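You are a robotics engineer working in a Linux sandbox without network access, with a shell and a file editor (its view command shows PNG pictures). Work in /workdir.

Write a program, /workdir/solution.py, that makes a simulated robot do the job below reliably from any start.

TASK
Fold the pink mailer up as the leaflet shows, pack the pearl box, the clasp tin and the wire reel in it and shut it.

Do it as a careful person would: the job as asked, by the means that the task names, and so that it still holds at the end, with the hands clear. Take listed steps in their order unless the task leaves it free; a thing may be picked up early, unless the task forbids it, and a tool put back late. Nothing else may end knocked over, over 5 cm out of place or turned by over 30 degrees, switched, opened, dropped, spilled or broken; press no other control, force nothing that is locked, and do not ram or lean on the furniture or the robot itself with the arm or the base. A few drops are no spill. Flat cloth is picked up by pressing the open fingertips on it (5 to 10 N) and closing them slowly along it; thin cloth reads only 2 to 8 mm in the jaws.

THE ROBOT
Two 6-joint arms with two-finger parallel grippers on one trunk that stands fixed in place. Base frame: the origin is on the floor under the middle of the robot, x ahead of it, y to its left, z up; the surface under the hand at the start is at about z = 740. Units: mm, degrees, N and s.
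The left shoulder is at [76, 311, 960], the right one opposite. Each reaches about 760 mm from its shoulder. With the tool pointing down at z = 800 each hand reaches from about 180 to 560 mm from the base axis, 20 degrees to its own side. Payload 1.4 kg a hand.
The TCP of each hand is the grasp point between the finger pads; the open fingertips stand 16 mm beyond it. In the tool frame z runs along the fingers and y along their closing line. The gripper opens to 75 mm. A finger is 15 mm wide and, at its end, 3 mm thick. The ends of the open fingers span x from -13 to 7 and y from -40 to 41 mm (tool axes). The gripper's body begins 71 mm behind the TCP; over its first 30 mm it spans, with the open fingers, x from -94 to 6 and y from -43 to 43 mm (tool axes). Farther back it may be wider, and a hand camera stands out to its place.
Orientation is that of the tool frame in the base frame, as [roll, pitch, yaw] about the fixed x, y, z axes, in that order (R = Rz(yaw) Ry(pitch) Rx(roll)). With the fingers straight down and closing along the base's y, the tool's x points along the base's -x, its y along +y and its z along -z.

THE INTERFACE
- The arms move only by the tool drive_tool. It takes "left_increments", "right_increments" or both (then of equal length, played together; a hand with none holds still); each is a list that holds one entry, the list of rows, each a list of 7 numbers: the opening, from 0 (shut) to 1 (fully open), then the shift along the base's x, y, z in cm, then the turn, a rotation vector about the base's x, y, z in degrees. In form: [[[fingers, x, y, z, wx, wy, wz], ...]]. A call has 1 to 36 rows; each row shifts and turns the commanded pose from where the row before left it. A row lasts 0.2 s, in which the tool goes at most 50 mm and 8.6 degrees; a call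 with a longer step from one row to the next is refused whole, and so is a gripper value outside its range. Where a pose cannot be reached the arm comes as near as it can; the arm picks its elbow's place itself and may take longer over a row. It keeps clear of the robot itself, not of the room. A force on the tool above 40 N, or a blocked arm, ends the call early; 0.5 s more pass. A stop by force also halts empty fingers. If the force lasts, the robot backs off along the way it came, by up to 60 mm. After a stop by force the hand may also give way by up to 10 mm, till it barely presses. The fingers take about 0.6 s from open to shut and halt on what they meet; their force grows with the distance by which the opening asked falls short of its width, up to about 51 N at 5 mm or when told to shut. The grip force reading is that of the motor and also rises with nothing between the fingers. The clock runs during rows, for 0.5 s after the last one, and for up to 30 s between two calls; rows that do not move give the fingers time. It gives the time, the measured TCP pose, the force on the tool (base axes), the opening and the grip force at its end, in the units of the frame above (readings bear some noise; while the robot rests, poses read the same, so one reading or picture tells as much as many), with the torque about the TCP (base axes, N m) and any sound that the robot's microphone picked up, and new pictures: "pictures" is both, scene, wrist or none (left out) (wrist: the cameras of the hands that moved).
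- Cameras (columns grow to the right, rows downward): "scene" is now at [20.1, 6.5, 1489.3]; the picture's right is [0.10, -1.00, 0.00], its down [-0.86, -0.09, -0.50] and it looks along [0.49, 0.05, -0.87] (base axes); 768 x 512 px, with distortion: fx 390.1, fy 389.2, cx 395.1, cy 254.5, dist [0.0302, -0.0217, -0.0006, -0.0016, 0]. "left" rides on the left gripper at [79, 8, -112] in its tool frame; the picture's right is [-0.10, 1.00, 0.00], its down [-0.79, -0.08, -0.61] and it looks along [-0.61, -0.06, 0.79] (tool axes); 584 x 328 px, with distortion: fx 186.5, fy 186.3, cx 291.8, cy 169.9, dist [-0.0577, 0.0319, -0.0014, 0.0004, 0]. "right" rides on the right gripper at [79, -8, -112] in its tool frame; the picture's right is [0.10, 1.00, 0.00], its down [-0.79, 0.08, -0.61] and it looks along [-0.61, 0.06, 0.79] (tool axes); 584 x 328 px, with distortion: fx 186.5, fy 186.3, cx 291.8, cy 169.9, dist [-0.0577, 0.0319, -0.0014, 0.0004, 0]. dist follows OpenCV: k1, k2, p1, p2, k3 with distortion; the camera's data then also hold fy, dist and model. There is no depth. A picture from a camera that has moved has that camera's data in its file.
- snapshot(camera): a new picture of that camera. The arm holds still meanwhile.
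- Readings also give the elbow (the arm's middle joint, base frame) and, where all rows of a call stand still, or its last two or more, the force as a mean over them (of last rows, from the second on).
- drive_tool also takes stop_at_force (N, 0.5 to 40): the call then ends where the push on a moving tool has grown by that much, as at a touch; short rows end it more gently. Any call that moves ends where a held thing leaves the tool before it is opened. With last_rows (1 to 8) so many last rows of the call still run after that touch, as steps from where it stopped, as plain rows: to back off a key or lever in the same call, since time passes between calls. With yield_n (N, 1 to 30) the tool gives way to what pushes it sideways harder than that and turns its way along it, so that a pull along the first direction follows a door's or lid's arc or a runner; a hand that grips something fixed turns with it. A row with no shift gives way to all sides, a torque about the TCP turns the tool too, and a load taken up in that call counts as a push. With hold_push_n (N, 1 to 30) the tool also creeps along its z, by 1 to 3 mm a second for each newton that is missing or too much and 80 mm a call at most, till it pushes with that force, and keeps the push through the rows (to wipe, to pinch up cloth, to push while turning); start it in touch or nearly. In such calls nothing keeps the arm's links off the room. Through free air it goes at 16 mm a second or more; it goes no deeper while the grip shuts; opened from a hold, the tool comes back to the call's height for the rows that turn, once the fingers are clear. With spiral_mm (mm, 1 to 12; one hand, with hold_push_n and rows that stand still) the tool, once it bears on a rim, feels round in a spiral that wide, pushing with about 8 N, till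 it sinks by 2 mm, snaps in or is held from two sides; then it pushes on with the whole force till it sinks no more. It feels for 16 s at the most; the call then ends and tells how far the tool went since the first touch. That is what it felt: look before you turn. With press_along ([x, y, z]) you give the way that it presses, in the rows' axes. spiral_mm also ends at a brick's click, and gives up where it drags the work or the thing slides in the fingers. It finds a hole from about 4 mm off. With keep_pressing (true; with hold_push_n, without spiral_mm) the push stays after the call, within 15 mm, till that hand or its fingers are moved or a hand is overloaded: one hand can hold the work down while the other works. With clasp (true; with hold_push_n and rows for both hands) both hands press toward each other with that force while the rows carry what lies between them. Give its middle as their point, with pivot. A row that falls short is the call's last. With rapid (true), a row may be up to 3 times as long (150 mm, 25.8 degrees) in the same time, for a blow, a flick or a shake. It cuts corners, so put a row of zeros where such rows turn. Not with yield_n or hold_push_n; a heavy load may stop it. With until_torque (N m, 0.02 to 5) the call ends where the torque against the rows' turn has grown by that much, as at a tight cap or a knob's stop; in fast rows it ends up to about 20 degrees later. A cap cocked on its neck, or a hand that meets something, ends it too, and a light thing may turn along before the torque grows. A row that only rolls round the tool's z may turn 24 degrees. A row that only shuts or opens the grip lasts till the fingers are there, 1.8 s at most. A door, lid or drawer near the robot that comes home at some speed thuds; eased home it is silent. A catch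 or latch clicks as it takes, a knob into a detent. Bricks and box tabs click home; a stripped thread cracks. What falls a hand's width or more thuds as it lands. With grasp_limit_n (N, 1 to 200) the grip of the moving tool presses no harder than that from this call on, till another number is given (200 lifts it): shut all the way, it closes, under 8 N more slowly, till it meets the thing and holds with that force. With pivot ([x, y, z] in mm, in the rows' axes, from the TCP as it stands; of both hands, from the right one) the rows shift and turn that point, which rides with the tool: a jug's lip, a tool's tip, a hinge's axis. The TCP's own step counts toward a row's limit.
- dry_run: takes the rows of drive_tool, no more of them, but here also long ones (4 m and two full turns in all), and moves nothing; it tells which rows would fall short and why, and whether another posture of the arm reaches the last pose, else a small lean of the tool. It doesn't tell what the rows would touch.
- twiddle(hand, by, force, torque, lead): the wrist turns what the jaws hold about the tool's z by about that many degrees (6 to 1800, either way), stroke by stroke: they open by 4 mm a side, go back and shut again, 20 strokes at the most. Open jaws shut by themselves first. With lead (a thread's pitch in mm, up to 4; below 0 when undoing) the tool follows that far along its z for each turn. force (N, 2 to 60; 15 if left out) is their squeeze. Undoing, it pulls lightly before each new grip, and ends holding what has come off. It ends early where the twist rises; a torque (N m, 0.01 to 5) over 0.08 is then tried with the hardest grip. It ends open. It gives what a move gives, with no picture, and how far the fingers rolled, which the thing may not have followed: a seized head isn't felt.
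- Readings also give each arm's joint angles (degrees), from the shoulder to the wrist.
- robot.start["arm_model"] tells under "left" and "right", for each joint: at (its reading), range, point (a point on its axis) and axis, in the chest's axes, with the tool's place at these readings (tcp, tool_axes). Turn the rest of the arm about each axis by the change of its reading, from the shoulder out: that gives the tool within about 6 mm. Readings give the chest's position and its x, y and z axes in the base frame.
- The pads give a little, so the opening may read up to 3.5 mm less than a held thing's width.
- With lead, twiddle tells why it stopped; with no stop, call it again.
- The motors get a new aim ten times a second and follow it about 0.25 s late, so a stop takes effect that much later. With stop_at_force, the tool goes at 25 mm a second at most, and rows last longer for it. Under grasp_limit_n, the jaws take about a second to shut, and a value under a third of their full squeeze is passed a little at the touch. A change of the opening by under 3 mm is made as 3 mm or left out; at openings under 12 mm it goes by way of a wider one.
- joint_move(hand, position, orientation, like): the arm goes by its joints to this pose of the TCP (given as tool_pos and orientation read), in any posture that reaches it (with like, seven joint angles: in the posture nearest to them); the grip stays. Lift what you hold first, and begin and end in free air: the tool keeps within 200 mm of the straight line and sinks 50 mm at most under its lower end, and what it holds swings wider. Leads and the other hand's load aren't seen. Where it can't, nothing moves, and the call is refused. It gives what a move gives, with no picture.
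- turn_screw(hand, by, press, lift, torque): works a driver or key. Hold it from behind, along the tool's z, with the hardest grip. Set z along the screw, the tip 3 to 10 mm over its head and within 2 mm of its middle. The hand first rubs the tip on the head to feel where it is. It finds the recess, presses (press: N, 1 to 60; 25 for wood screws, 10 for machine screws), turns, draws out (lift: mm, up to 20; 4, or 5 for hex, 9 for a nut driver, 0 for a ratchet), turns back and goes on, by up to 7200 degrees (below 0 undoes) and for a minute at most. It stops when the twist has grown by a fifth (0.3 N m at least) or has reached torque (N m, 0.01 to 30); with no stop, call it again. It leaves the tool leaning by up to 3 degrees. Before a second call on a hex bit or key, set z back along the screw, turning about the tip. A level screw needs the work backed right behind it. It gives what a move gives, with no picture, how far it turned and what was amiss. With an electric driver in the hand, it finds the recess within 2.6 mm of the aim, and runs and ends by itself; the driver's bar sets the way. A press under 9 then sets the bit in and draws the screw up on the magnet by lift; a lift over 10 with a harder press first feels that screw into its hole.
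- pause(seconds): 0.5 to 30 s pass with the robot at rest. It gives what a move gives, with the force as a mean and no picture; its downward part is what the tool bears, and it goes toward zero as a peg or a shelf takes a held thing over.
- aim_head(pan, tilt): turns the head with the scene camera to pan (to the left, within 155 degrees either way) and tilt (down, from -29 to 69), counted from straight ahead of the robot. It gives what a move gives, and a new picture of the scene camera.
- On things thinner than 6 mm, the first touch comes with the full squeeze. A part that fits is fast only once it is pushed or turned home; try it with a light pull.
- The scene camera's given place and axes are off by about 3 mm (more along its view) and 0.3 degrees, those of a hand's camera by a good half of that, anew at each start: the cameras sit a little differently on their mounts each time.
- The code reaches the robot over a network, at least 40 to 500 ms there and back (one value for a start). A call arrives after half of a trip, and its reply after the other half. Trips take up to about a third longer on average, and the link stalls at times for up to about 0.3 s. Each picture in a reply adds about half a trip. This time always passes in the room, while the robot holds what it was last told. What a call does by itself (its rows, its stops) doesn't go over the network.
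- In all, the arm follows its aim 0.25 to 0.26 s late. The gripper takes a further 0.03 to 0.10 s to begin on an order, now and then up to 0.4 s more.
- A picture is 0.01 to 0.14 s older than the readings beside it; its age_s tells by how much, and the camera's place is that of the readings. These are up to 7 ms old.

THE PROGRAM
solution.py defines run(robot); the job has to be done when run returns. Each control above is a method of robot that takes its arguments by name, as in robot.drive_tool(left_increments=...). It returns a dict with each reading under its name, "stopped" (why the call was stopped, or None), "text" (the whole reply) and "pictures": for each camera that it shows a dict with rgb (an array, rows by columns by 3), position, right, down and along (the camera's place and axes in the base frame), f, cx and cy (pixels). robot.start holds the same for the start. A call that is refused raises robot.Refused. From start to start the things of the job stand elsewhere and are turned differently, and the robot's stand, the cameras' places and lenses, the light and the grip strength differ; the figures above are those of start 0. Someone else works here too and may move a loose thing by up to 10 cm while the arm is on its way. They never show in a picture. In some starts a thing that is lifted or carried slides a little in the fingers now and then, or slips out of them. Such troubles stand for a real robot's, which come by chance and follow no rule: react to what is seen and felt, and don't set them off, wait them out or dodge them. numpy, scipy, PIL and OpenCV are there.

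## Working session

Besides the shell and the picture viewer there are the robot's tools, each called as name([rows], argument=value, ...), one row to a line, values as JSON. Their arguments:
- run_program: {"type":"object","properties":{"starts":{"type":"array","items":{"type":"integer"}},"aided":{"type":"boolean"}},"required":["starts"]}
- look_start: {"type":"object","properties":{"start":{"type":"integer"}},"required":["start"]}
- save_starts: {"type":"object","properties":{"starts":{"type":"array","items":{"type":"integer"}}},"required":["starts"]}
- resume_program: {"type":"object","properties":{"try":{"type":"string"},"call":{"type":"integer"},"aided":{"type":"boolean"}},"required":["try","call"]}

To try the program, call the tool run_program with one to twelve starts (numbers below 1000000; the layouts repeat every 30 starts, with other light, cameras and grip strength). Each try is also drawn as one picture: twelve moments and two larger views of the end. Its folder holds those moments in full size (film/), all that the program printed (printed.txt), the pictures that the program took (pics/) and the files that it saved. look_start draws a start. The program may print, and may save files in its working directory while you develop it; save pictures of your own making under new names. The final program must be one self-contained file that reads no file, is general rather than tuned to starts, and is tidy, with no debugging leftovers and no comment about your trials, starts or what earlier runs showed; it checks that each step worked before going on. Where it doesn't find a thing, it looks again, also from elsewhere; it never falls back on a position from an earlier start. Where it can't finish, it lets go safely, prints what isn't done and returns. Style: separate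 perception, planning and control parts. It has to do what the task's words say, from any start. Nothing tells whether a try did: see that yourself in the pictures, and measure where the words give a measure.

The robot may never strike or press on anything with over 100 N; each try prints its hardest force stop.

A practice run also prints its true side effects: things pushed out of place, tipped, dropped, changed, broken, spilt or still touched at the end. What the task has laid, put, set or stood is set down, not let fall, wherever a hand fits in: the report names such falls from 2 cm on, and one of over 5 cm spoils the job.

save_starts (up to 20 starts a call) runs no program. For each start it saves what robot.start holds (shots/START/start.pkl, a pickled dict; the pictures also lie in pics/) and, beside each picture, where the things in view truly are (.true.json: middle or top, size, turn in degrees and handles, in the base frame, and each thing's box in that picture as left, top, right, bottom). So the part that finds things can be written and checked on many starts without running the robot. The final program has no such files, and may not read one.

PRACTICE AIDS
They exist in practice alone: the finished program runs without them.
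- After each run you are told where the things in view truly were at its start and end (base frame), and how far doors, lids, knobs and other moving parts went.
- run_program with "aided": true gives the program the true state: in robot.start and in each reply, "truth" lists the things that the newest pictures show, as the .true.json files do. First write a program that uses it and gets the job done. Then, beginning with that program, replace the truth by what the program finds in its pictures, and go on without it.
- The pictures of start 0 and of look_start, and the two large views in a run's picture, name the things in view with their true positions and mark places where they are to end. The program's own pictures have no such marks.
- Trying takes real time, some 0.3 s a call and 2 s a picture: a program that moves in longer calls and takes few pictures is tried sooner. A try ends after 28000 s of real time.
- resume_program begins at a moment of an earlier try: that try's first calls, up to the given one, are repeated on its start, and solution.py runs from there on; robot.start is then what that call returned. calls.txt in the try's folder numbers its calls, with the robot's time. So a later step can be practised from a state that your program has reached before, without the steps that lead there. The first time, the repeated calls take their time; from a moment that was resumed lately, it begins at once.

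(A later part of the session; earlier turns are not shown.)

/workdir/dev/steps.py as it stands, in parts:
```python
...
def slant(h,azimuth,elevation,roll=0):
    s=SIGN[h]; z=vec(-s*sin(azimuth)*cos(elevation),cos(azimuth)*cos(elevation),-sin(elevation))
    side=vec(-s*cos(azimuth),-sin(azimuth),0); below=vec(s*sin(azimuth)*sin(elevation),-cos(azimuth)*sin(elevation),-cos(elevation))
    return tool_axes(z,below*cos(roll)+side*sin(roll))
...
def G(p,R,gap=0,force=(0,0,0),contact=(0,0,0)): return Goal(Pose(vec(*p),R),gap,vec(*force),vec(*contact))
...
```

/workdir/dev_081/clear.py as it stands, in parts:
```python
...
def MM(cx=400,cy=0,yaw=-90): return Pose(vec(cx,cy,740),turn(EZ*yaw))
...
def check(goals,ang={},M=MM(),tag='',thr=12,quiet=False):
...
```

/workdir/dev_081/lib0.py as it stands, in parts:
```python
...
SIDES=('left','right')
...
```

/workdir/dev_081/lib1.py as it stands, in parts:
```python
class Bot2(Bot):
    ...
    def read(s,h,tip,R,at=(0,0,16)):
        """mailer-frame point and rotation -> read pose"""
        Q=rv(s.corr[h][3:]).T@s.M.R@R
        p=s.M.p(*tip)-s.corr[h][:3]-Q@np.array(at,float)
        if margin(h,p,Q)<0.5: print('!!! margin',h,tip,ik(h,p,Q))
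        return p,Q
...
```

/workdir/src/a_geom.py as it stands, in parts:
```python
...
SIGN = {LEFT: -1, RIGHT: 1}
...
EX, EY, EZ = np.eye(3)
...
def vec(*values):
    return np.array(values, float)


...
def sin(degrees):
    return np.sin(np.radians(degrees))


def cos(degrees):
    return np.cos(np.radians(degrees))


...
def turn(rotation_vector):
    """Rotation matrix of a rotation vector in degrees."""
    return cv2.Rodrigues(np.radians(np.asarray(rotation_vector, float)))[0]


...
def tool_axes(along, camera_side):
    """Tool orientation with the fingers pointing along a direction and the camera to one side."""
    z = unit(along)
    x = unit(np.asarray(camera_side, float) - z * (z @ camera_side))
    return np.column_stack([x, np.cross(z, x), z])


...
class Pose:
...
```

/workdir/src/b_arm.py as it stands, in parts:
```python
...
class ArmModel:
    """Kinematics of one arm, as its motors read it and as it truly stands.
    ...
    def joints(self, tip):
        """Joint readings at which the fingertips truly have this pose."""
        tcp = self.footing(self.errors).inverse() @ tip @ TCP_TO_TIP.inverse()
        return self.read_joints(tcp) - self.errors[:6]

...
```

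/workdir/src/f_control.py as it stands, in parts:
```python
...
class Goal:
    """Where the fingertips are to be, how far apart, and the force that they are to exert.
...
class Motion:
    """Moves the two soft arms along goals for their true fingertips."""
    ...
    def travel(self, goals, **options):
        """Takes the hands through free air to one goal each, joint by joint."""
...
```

```bash
cd /workdir; cat dev/clear.py dev/cam.py dev/flat.py; ls dev/e3*.py; for i in 14 15 16 17 18 19; do echo "## e$i"; cat dev/e$i.py; done; ls runs | tail -80 | tr '\n' ' '
```

```text
# offline clearance checker
exec(''.join(open('/workdir/src/'+f).read() for f in ('a_geom.py','b_arm.py','c_mailer.py','f_control.py')))
np.set_printoptions(precision=0, suppress=True, linewidth=200)
exec(open('/workdir/dev/steps.py').read())
def MM(cx=400,cy=0,yaw=-90): return Pose(vec(cx,cy,740),turn(EZ*yaw))
def _box(x,y,z,st=9):
    g=[np.linspace(a,b,max(2,int((b-a)/st)+2)) for a,b in (x,y,z)]
    P=np.stack(np.meshgrid(*g),-1).reshape(-1,3); m=np.zeros(len(P),bool)
    for k,(a,b) in enumerate((x,y,z)): m|=(P[:,k]==a)|(P[:,k]==b)
    return P[m]
def _cyl(a,b,r,st=12):
    a=vec(*a);b=vec(*b);d=unit(b-a);u=unit(np.cross(d,vec(.3,.5,.81)));v=np.cross(d,u)
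    return np.array([a+(b-a)*t+r*(u*cos(p)+v*sin(p)) for t in np.linspace(0,1,int(np.linalg.norm(b-a)/st)+2) for p in np.linspace(0,360,max(4,int(6.3*r/st)),endpoint=False)])
import functools
@functools.lru_cache(None)
def hand_parts(h,gap):
    def fing(ds):
        F=[]
        for d in ds:
            th=3+d*0.17
            for x in np.linspace(-5-0.95*d,4,int(d/7)+3):
                for y in (0,th):
                    F+=[(x,gap/2+y,-d),(x,-gap/2-y,-d)]
        return np.array(F)
    cy=-8*SIGN[h]
    return dict(tip=fing([0,4,8]),finger=fing(np.linspace(16,87,13)),body=_box((-97,3),(-43,43),(-117,-87)),motor=_cyl((-47,0,-117),(-47,0,-215),31),
                cam=np.vstack([_box((62,92),(cy-13,cy+13),(-150,-124)),_cyl((-20,0,-150),(70,cy,-138),5)]))
def hand_pts(h,g,M):
    m=ArmModel(h); w=M@g.pose; q=m.joints(w); pts=m.chain(q)[0]; Mi=M.inverse()
    P={k:g.pose.apply(v) for k,v in hand_parts(h,g.gap).items()}
    P['wrist']=Mi.apply(_cyl(pts[4]+0.35*(pts[4]-pts[3]),pts[3]+0.4*(pts[3]-pts[4]),36)); P['fore']=Mi.apply(_cyl(pts[3],pts[3]+0.8*(pts[2]-pts[3]),36,18))
    ax=m.chain(q)[1][4]*-SIGN[h]
    P['j5']=Mi.apply(_cyl(pts[4]+ax*30,pts[4]+ax*100,31))
    return P,q
def pdist(P,name,pose):
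    L=pose.inverse().apply(P); O=PANELS[name].outline[:,:2]; A=O; B=np.roll(O,-1,0); E=B-A; D=L[:,None,:2]-A
    t=np.clip((D*E).sum(-1)/(E*E).sum(-1),0,1); d=np.linalg.norm(D-t[...,None]*E,axis=-1).min(1)
    ins=(((A[:,1]>L[:,1:2])!=(B[:,1]>L[:,1:2]))&(L[:,:1]<A[:,0]+(L[:,1:2]-A[:,1])*E[:,0]/(E[:,1]+1e-9))).sum(1)%2==1
    d[ins]=0; r=np.hypot(d,L[:,2]).min()-1.5
    z=L[ins,2]
    if len(z) and z.min()<0<z.max() and r<5: r=-min(-z.min(),z.max())
    return r
def check(goals,ang={},M=MM(),tag='',thr=12,quiet=False):
    from scipy.spatial import cKDTree
    pl=Mailer(M).folded(ang).placements(); H={}; out=[]; o=''
    OL={n:pl[n].apply(PANELS[n].outline) for n in PANELS}; lo={n:v.min(0) for n,v in OL.items()}; hi={n:v.max(0) for n,v in OL.items()}
    for h,g in goals.items():
        H[h],q=hand_pts(h,g,M); m=ArmModel(h); w=g.seen_from(M); d=1.06*m.wind_up(q,w.force,w.pose.apply(w.contact))
        mg=min(m.margin(w.pose),(q+d-JOINT_LOW).min(),(JOINT_HIGH-q-d).min(),q[2]-35)
        o+=f' {h[0]} q{q} mg{mg:.0f} wind{np.linalg.norm(m.read_tcp(q).p-m.read_tcp(q+d).p):.0f}'; out.append((mg+5,h[0]+'.joint'))
        for k,P in H[h].items():
            if k=='tip': continue
            lo_,hi_=P.min(0),P.max(0)
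            if k!='finger': out.append((P[:,2].min(),f'{h[0]}.{k}-table'))
            W=M.apply(P); out.append((np.hypot(np.maximum(W[:,0]-156,0),np.maximum(abs(W[:,2]-886)-7,0)).min(),f'{h[0]}.{k}-plate'))
            for n in PANELS:
                if ((lo[n]-hi_)>35).any() or ((lo_-hi[n])>35).any(): continue
                if k=='finger' and pl[n].apply(PANELS[n].outline)[:,2].max()<4: continue
                out.append((pdist(P,n,pl[n])+(5 if k=='finger' else 0),f'{h[0]}.{k}-{n}'))
    if len(H)==2:
        T={k:cKDTree(v) for k,v in H[RIGHT].items()}
        for a,P in H[LEFT].items():
            for b in T: out.append((T[b].query(P)[0].min()-10,f'{a}-{b}'))
    for h,g in goals.items():
        w=M@g.pose; out.append(((w.apply(vec(76,0,-127))[0]-170)/2,h[0]+'.camx')); mm=ArmModel(h); out.append(((mm.chain(mm.joints(w))[0][4][0]-175)/2,h[0]+'.wx'))
    out.sort()
    if not quiet: print(tag,o,'|',', '.join(f'{n} {d:.0f}' for d,n in out if d<thr and 'joint' not in n))
    return out
import itertools
def best(cands,f,n=5):
    res=[]
    for c in cands:
        o=sorted(sum(f(*c),[])); res.append((o[0][0],c,o[:3]))
    for r in sorted(res,key=lambda r:-r[0])[:n]: print(r[1],[(round(a),b) for a,b in r[2]])

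def optimise(f,x0,sig,n=250,cap=25,seed=0,lo=None,hi=None):
    rng=np.random.default_rng(seed); x=np.array(x0,float); sig=np.array(sig,float)
    def sc(x):
        o=sorted(sum(f(*x),[])); d=np.minimum([a for a,b in o[:40]],cap); return -3*np.log(np.exp(-d/3).sum()),o
    b,o=sc(x)
    for k in range(n):
        y=x+sig*rng.normal(size=len(x))*(rng.random(len(x))<0.6)*(1-0.8*k/n)
        if lo is not None: y=np.clip(y,lo,hi)
        y=np.round(y); c,p=sc(y)
        if c>b: x,b,o=y,c,p
    print([int(v) for v in x],[(round(a),b) for a,b in o[:6]]); return x
import json,pickle,numpy as np,cv2
def proj(p,P):
    d=np.asarray(P,float)-np.array(p['position']); x=d@p['right'];y=d@p['down'];z=d@p['along']
    z=np.where(z<1,np.nan,z)
    x=x/z;y=y/z;k1,k2,p1,p2,k3=p['dist'];r=x*x+y*y;f=1+k1*r+k2*r*r+k3*r**3
    f=np.where(r>4.5,np.nan,f)
    return np.stack([p['f']*(x*f+2*p1*x*y+p2*(r+2*x*x))+p['cx'],p['fy']*(y*f+p1*(r+2*y*y)+2*p2*x*y)+p['cy']],-1)
def ray(p,uv):
    K=np.array([[p['f'],0,p['cx']],[0,p['fy'],p['cy']],[0,0,1]])
    n=cv2.undistortPoints(np.array(uv,float).reshape(-1,1,2),K,np.array(p['dist'])).reshape(-1,2)
    return n[:,:1]*p['right']+n[:,1:]*p['down']+p['along']
def onz(p,uv,z):
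    d=ray(p,uv); return p['position']+d*((z-p['position'][2])/d[:,2:])
def ortho(p,z=740,xr=(50,950),yr=(-750,750),S=0.5):
    X,Y=np.meshgrid(np.arange(xr[1],xr[0],-1/S),np.arange(yr[1],yr[0],-1/S),indexing='ij')
    uv=np.nan_to_num(proj(p,np.stack([X,Y,0*X+z],-1)),nan=-10).astype(np.float32)
    return cv2.remap(p['rgb'],uv[...,0],uv[...,1],cv2.INTER_LINEAR)
from scipy.optimize import least_squares
from scipy.ndimage import map_coordinates
def mag(im):
    f=np.log(im.astype(np.float32)+4); return f[...,0]+f[...,2]-2*f[...,1]
def outline(step=4):
    pts=[];nr=[]
    for n,(_,_,_,P) in PANELS.items():
        for a,b in zip(P,np.roll(P,-1,0)):
            L=np.linalg.norm(b-a); k=max(1,int(L/step)); t=(b-a)/L; o=np.array([t[1],-t[0]])
            for s in (np.arange(k)+.5)/k:
                p=a+(b-a)*s
                if not any(cv2.pointPolygonTest(Q[3].astype(np.float32),tuple(map(float,p+o*d)),False)>0 for Q in PANELS.values() for d in (2,4)): pts.append(p);nr.append(o)
    return np.array(pts),np.array(nr)
OP,ON=outline()
def moved(p,x,c):
    Q=rv(x[3:]); q=dict(p)
    for k in ('right','down','along'): q[k]=Q@p[k]
    q['position']=c+Q@(p['position']-c)+x[:3]; return q
def fitcam(p,M,c,draw=None):
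    P=M.c+np.c_[OP,np.full(len(OP),3.)]@M.R.T; N=np.c_[ON,0*ON[:,0]]@M.R.T
    im=cv2.GaussianBlur(p['rgb'].astype(np.float32),(0,0),0.6); g=mag(cv2.GaussianBlur(p['rgb'].astype(np.float32),(0,0),1.2)); x=np.zeros(6)
    for rng in (25,15,8,4,3,3):
        q=moved(p,x,c); u=proj(q,P); n=proj(q,P+N*.5)-u; T=proj(q,P+np.cross(N,[0,0,1])*.5)-u
        T/=np.linalg.norm(T,axis=1)[:,None]; n=np.c_[T[:,1],-T[:,0]]*np.sign(n[:,0]*T[:,1]-n[:,1]*T[:,0])[:,None]
        ok=np.nonzero((u[:,0]>5)&(u[:,0]<g.shape[1]-5)&(u[:,1]>5)&(u[:,1]<g.shape[0]-5))[0]
        s=np.arange(-rng-5,rng+5.01,.5); U=u[ok,None]+n[ok,None]*s[None,:,None]
        G=map_coordinates(g,[U[...,1],U[...,0]],order=1,mode='nearest')
        C=np.stack([map_coordinates(im[...,k],[U[...,1],U[...,0]],order=1,mode='nearest') for k in range(3)],-1)
        I=[];D=[]
        for j in range(len(ok)):
            cr=np.nonzero((G[j,9:-10]>0.2)&(G[j,10:-9]<=0.2))[0]+9
            if not len(cr): continue
            k=cr[np.argmin(abs(s[cr]))]
            a=C[j,k-9:k-5].mean(0);b=C[j,k+6:k+10].mean(0)
            if b[0]<1.2*b[2] or G[j,k-9:k-5].mean()<0.28: continue
            w=((C[j,k-6:k+7]-b)@(a-b))/((a-b)@(a-b)); d=np.abs(C[j,k-6:k+7]-a).sum(1)/np.abs(a-b).sum()
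            e=np.nonzero(d>0.5)[0]
            if not len(e) or e[0]==0: continue
            e=e[0]; I.append(ok[j]); D.append(s[k-6+e-1]+.5*(0.5-d[e-1])/(d[e]-d[e-1]))
        I=np.array(I);Y=u[I]+n[I]*np.array(D)[:,None]
        f=lambda x: np.r_[np.nan_to_num(((proj(moved(p,x,c),P[I])-Y)*n[I]).sum(1)),x/[10,10,10,5,5,5]]
        x=least_squares(f,x,loss='cauchy',f_scale=max(.5,rng/8)).x
    r=f(x)[:-6]
    return x,len(I),np.median(abs(r)),moved(p,x,c)
dev/e3.py
dev/e30.py
dev/e31.py
dev/e32.py
dev/e33.py
dev/e34.py
dev/e35.py
dev/e36.py
dev/e37.py
dev/e38.py
dev/e39.py
## e14
def run(robot):
    x=X(robot,8,STATE)
    try:
        if not STATE:
            park(x,LEFT,RIGHT); x.sync()
            hold(x,LEFT,(0,25),slant(LEFT,100,60,90)); x.sync(); x.ckpt('hold')
        h=RIGHT; W='front wall'; e=78; X0=35
        R=tool_axes(vec(0,cos(e),-sin(e)),EX)
        x.travel(right=G((X0,-132,70),R)); x.move(right=G((X0,-132,6),R)); x.m.settle(h)
        for k in range(2):
            x.move(right=[G((X0,-132,0.6),R,0,(0,0,-3)),G((X0,-123,0.6),R,0,(0,2,-3)),G((X0,-122.5,0.6),R,0,(0,10,-2))],speed=60,keep_trim=True); x.see(); x.show('edge',h)
            for seq in ((0,5,10),(15,20),(30,40)):
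                x.move(right=[edge_goal(W,{W:a},(X0,-119.5),R,8,shift=(0,-3,0)) for a in seq],speed=70,keep_trim=True); x.see(); x.show(f'{seq[-1]}',h)
            x.move(right=[edge_goal(W,{W:20},(X0,-119.5),R,0,shift=(0,-12,0)),G((X0,-132,6),R)]); x.see(); x.show('back',h)
    finally: x.spy.save()
## e15
def run(robot):
    x=X(robot,8,STATE)
    try:
        park(x,LEFT,RIGHT); x.sync()
        pinch2(x,RIGHT,vec(40,-119.5,0),-EY,63,slant(RIGHT,90,65),(8,12,15,18,22,27,34,42),off=7,trace=True); park(x,RIGHT); x.sync(); x.show('end')
    finally: x.spy.save()
## e16
def run(robot):
    x=X(robot,8,STATE); A=(8,16,25,34,44)
    try:
        park(x,LEFT,RIGHT); x.sync()
        pinch2(x,RIGHT,vec(147,83,0),EX,52,slant(RIGHT,0,62),A,off=7); x.sync()
        pinch2(x,RIGHT,vec(230,0,0),EX,62,slant(RIGHT,0,68),A,off=7); x.sync()
        pinch2(x,RIGHT,vec(40,-119.5,0),-EY,63,slant(RIGHT,90,65),A,off=7); park(x,RIGHT); x.sync()
        pinch2(x,LEFT,vec(-230,0,0),-EX,62,slant(LEFT,0,68),A,off=7); park(x,LEFT); x.sync(); x.show('end'); x.ckpt('pinched')
        front_wall(x); park(x,LEFT,RIGHT); x.sync(); x.show('end'); x.ckpt('front')
    finally: x.spy.save()
## e17
def run(robot):
    x=X(robot,8,STATE)
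    try:
        back_wall1(x); x.ckpt('back1'); x.sync()
        back_wall2(x); park(x,LEFT,RIGHT); x.sync(); x.show('end'); x.ckpt('back')
    finally: x.spy.save()
## e18
def run(robot):
    x=X(robot,8,STATE)
    try:
        park(x,LEFT,RIGHT); x.sync()
        pinch3(x,RIGHT,vec(112,118,0),EY,61.5,slant(RIGHT,90,65),((24,4),(52,5)),trace=True); x.sync(); x.see('right'); x.show('end')
    finally: x.spy.save()
## e19
def run(robot):
    x=X(robot,8,STATE); A=(8,16,25,34,44); h=RIGHT
    try:
        x.sync()
        pinch2(x,RIGHT,vec(137.5,190,0),EX,50.5,slant(RIGHT,0,62),A,off=7); x.sync(); x.see('right'); x.show('wing'); x.ckpt('wing')
        hold(x,LEFT,(15,-12),slant(LEFT,50,70,-40))
        g=bp(133,3,160,70,30)
        x.travel(right=Goal(g.pose.shifted(EZ*60))); x.move(right=g); x.m.settle(h)
        x.move(right=bp(133,3,122,70,30,0.3),speed=40,keep_trim=True); x.see(); x.show('under',h)
        for w in [(128,13,105,75,24,0.7),(105,24,84,82,20,1.5),(75,34,78,86,20,2.5),(56,45,76,88,20,3.5),(52,62,76,92,22,4.5),(50,80,74,98,30,5.2),(50,96,72,104,38,6)]:
            x.move(right=bp(*w),speed=60); x.see(); x.show(str(w),h)
        x.spy.pause(seconds=4)
        g=bp(52,45,76,88,25)
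        x.move(right=[bp(50,80,74,98,30,2),bp(52,62,76,92,25,0.5),g,Goal(g.pose.shifted(EX*90+EZ*15))],speed=80); x.see(); x.show('off',h)
        x.ckpt('back1')
    finally: x.spy.save()
006_start8 007_start8 008_start6 009_start8 010_start6 011_start8 012_start15 012_start27 012_start8 013_start8 014_start8 015_start8 016_start8 017_start8 018_start8 019_start8 020_start8 021_start8 022_start8 023_start8 024_start8 025_start15 025_start27 025_start8 026_start8 027_start8 028_start8 029_start8 030_start8 031_start8 032_start8 033_start8 034_start8 035_start8 036_start8 037_start8 038_start8 039_start8 040_start8 041_start8 042_start8 043_start8 044_start8 045_start8 046_start8 047_start8 048_start8 049_start8 050_start8 051_start8 052_start8 053_start8 054_start8 055_start8 056_start8 057_start8 058_start8 059_start8 060_start8 061_start8 062_start8 063_start8 064_start8 065_start8 066_start8 067_start8 068_start8 069_start8 070_start8 071_start8 072_start8 073_start8 074_start8 075_start8 076_start8 077_start8 078_start8 079_start8 080_start8 081_start8 
```

View /workdir/start0/pics/000_scene.png

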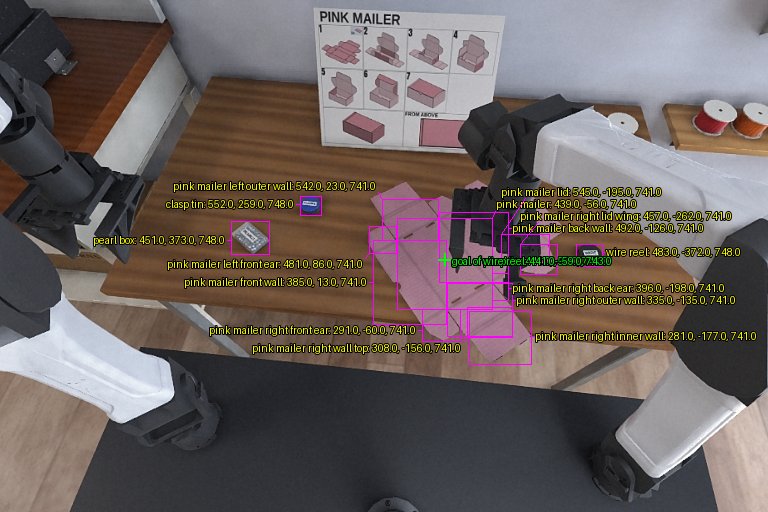

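```bash
cd /workdir; cat > /tmp/v.py <<'EOF'
exec(open('/workdir/dev/clear.py').read())
V=[[250,100,180,35,25,-70],[150,-40,120,35,75,-80],[240,-100,200,85,30,95],[130,0,120,105,85,100],[130,40,60,40,70,-90],[130,60,100,105,55,20],[200,-100,110,90,30,55],[150,-30,160,15,25,-50],[140,-120,120,0,85,45]]
for v in V:
    check({h:G((SIGN[h]*v[0],v[1],v[2]),slant(h,*v[3:])) for h in SIDES},M=MM(410,0,-90),tag=str(v),thr=60)
for h in SIDES: print(ArmModel(h).joints(Pose(vec(255,-SIGN[h]*470,985),tool_axes(-EZ,-EX))))
EOF
python3 /tmp/v.py; cat dev/e12.py dev/c7.py dev/c3.py | head -90
```

```text
[250, 100, 180, 35, 25, -70]  l q[ -1.   6. 141. -28.  58. -87.] mg31 wind0 r q[ -1.   6. 141. -28.  58. -87.] mg31 wind0 | 
[150, -40, 120, 35, 75, -80]  l q[ 33.   8. 122.  35.  90. -82.] mg36 wind0 r q[ 33.   8. 122.  35.  90. -82.] mg36 wind0 | 
[240, -100, 200, 85, 30, 95]  l q[-20.  19. 112.  73.  33. -23.] mg15 wind0 r q[-20.  19. 112.  73.  33. -23.] mg15 wind0 | l.camx 28, r.camx 28
[130, 0, 120, 105, 85, 100]  l q[22. 38. 77. 64. 85. 17.] mg24 wind0 r q[22. 38. 77. 64. 85. 17.] mg24 wind0 | 
[130, 40, 60, 40, 70, -90]  l q[  28.   25.  117.   18.   86. -101.] mg17 wind0 r q[  28.   25.  117.   18.   86. -101.] mg17 wind0 | 
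[130, 60, 100, 105, 55, 20]  l q[ 14.  46.  70.  65.  55. -71.] mg23 wind0 r q[ 14.  46.  70.  65.  55. -71.] mg23 wind0 | 
[200, -100, 110, 90, 30, 55]  l q[ -9.  23. 123.  49.  31. -52.] mg29 wind0 r q[ -9.  23. 123.  49.  31. -52.] mg29 wind0 | l.camx 39, r.camx 39
[150, -30, 160, 15, 25, -50]  l q[ 42.  -9. 159. -33. 114. -38.] mg16 wind0 r q[ 42.  -9. 159. -33. 114. -38.] mg16 wind0 | r.wx 25, l.wx 25, l.camx 47, r.camx 47
[140, -120, 120, 0, 85, 45]  l q[ 27.   5. 124.  47.  92.  72.] mg41 wind0 r q[ 27.   5. 124.  47.  92.  72.] mg41 wind0 | l.camx 28, r.camx 28
[-35.   5.  95.  80.  90. -35.]
[-35.   5.  95.  80.  90. -35.]
def run(robot):
    x=X(robot,8,STATE)
    try:
        park(x,LEFT,RIGHT); x.sync()
        pinch_lift(x,RIGHT,vec(147,83,0),EX,52,slant(RIGHT,0,62),42); x.sync()
        pinch_lift(x,RIGHT,vec(147,-83,0),EX,52,slant(RIGHT,0,86),45); x.sync()
        pinch_lift(x,RIGHT,vec(230,0,0),EX,62,slant(RIGHT,0,70),45); park(x,RIGHT); x.sync()
        pinch_lift(x,LEFT,vec(-230,0,0),-EX,62,slant(LEFT,0,70),45); park(x,LEFT); x.sync(); x.show('end'); x.ckpt('pinched')
        h=RIGHT; W='front wall'
        hold(x,LEFT,(0,28),slant(LEFT,80,60,0))
        R=slant(h,85,42,90)
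        x.travel(right=G((175,-90,70),R)); x.move(right=G((162,-90,6),R)); x.m.settle(h)
        x.move(right=[G((150,-90,3),R),G((136,-90,4),R),G((115,-92,16),R,0,(-1,0,1)),G((85,-98,20),R,0,(-1,0,2))],speed=60,keep_trim=True); x.see(); x.show('under',h)
        for seq in (((45,75,42),(60,65,45),(75,55,45),(90,45,48)),((105,42,50),(120,40,52),(135,40,55)),((145,40,58),(153,40,60))):
            x.move(right=[behind(W,{W:a},(72,-106.5),slant(h,az,el,90)) for a,az,el in seq],speed=70); x.see(); x.show(f'{seq[-1][0]}',h)
        x.spy.pause(seconds=8); x.see(); x.show('held',h,LEFT)
        x.move(right=[behind(W,{W:a},(72,-106.5),slant(h,40,55,90),rest=88) for a in (135,120,105,90,75)]+[G((100,-90,110),slant(h,60,55,90))],speed=80); x.see(); x.show('off',h)
        unhold(x,LEFT); park(x,LEFT,RIGHT); x.sync(); x.show('end'); x.ckpt('front')
    finally: x.spy.save()
exec(''.join(open('/workdir/src/'+f).read() for f in ('a_geom.py','b_arm.py')))
import pickle
np.set_printoptions(precision=2,suppress=True,linewidth=220)
ALL=pickle.load(open('/workdir/dev/cal.pkl','rb')); out={}
for (run,h),D in ALL.items():
    m=ArmModel(h)
    def res(e):
        o=[]
        for d in D:
            t=m.tip(d['q'],e)@TCP_TO_TIP.inverse()@Pose(e[11:14]+[0,0,16]); o.append(np.r_[t.p-d['c'],4*turn_vector(t.R@d['Rt'].T)])
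        return np.r_[np.ravel(o),e/m.ERROR_SPREAD]
    e=least_squares(res,np.zeros(16)).x; print(run,h,e,res(e)[:-16].reshape(-1,6).std(0)); out.setdefault(int(run.split('start')[1]),{})[h]=[round(float(v),2) for v in e]
open('/workdir/dev/calib.txt','w').write(repr(out))
exec(''.join(open('/workdir/dev/'+f).read()+'\n' for f in ('lib0.py','kin.py')))
from scipy.optimize import least_squares
np.set_printoptions(precision=2,suppress=True,linewidth=220)
ALL=pickle.load(open('/workdir/dev/cal.pkl','rb'))
def chain(h,q):
    s=1 if h=='right' else -1
    B=np.array([60,-300*s,960.]); R=_r([0,0,1],s*q[0]); S=B+R@[20,0,0]; ay=R[:,1]
    R=R@_r([0,1,0],q[1]); E=S+R@[0,0,264]
    R=R@_r([0,1,0],q[2]); W=E+R@[-60,0,245]
    R=R@_r([0,1,0],q[3]); P=W+R@[0,0,74]; a5=s*R[:,0]
    R=R@_r([1,0,0],s*(q[4]-90))@_r([0,0,1],s*q[5])
    return [B,S,E,W,P,P],[s*np.array([0,0,1.]),ay,ay,ay,a5,s*R[:,2]],P+R@[44.2,0,166.2],R
def grav(h,q):
    O,A,T,R=chain(h,q)
    m=[(1.2,(O[1]+O[2])/2,1),(0.9,(O[2]+O[3])/2,2),(0.45,(O[3]+O[4])/2,3),(1.0,O[4]+R@[10,0,60],5)]
    return np.array([sum(np.cross(c-O[j],[0,0,-9.81*w])@A[j] for w,c,k in m if k>=j)/1000 for j in range(6)])
def jac(h,q):
    O,A,T,R=chain(h,q); T=T+16*R[:,2]
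    return np.array([np.r_[np.cross(a,T-o)*np.pi/180,a] for o,a in zip(O,A)]).T,R,T
def feats(h,d,use):
    J,R,T=jac(h,d['q']); g=grav(h,d['q']); c=[J]
    Z=np.zeros((3,3)); sk=lambda v: np.array([[0,-v[2],v[1]],[v[2],0,-v[0]],[-v[1],v[0],0]])
    if 'm' in use: c+=[np.r_[R,Z],np.r_[Z,R][:,:2]]
    if 'w' in use: c+=[np.r_[np.eye(3),Z],np.r_[np.cross([0,0,1],T-d['Mc'])*np.pi/180,[0,0,1]][:,None]]
    if 'b' in use: c+=[np.array([np.r_[np.cross(a,T-chain(h,d['q'])[0][0])*np.pi/180,a] for a in np.eye(3)[:2]]).T]
    if 'h' in use: c+=[np.array([np.r_[np.cross(a,T-chain(h,d['q'])[0][k])*np.pi/180,a] for k,a in ((k,np.cross(chain(h,d['q'])[1][1],u)) for k in (1,2,3) for u in ([0,0,1],np.cross(chain(h,d['q'])[1][1],[0,0,1])))]).T]
    if 'g' in use: c+=[(J*g)[:,1:5]]
    if 's' in use: c+=[(J*np.tanh(g/0.03))[:,3:6]]
    if 'd' in use: c+=[J*np.sign(d['q']-d['qprev'])]
    if 'k' in use: c+=[J*(d['q']-[0,30,90,60,90,0])/60]
    return np.hstack(c)
if __name__=='__main__':
  W=np.array([1,1,1,3,3,3.])
  for use in ('mwb','mwbg','mwbgs','mwbgsd','mwbgsdk'):
    print('==',use)
    for (run,h),D in ALL.items():
        x0=np.zeros(6)
        for it in range(2):
            A=[];y=[]
            for d in D:
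                p,R,_=fk(h,d['q']+x0); y.append(np.r_[d['c']-p-16*R[:,2],rvec(d['Rt']@R.T)]*W); A.append(feats(h,dict(d,q=d['q']+x0,qprev=d['qprev']+x0),use)*W[:,None])
            A=np.vstack(A);y=np.hstack(y); x=np.linalg.solve(A.T@A+0.02*np.eye(A.shape[1]),A.T@y); x0=x0+x[:6]*(it==0)
        print((y-A@x).reshape(-1,6).std(0)/W, x[15:] if len(use)>2 else x[6:])
```

```bash
cd /workdir; cat > /tmp/look.py <<'EOF'
import pickle, time
def slant(h,azimuth,elevation,roll=0):
    s=SIGN[h]; z=vec(-s*sin(azimuth)*cos(elevation),cos(azimuth)*cos(elevation),-sin(elevation))
    side=vec(-s*cos(azimuth),-sin(azimuth),0); below=vec(s*sin(azimuth)*sin(elevation),-cos(azimuth)*sin(elevation),-cos(elevation))
    return tool_axes(z,below*cos(roll)+side*sin(roll))
V=[[250,100,180,35,25,-70],[150,-40,120,35,75,-80],[240,-100,200,85,30,95],[130,0,120,105,85,100],[130,40,60,40,70,-90],[130,60,100,105,55,20],[200,-100,110,90,30,55],[150,-30,160,15,25,-50],[140,-120,120,0,85,45]]
def run(robot):
    t0=time.time(); m=Motion(robot); L=[]; M=Pose(vec(410,0,740),turn(EZ*-90))
    clear={h:Goal(Pose(vec(255,-SIGN[h]*470,985),tool_axes(-EZ,-EX)),75) for h in SIDES}
    m.travel(clear)
    L.append(dict(r=dict(robot.aim_head(pan=0,tilt=55))))
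    for v in V:
        m.travel({h:Goal(M@Pose(vec(SIGN[h]*v[0],v[1],v[2]),slant(h,*v[3:])),75) for h in SIDES},rest=2,pictures='wrist')
        L.append(dict(r=dict(m.reply),aim={h:m[h].aim for h in SIDES}))
        if m.reply['stopped']: print(m.reply['stopped'])
    m.travel(clear,rest=1,pictures='scene'); L.append(dict(r=dict(m.reply)))
    pickle.dump(L,open('log.pkl','wb')); print('wall',t0%10000,time.time()%10000)
EOF
cat src/a_geom.py src/b_arm.py src/c_mailer.py src/f_control.py /tmp/look.py > solution.py
```

```text
(no output)
```

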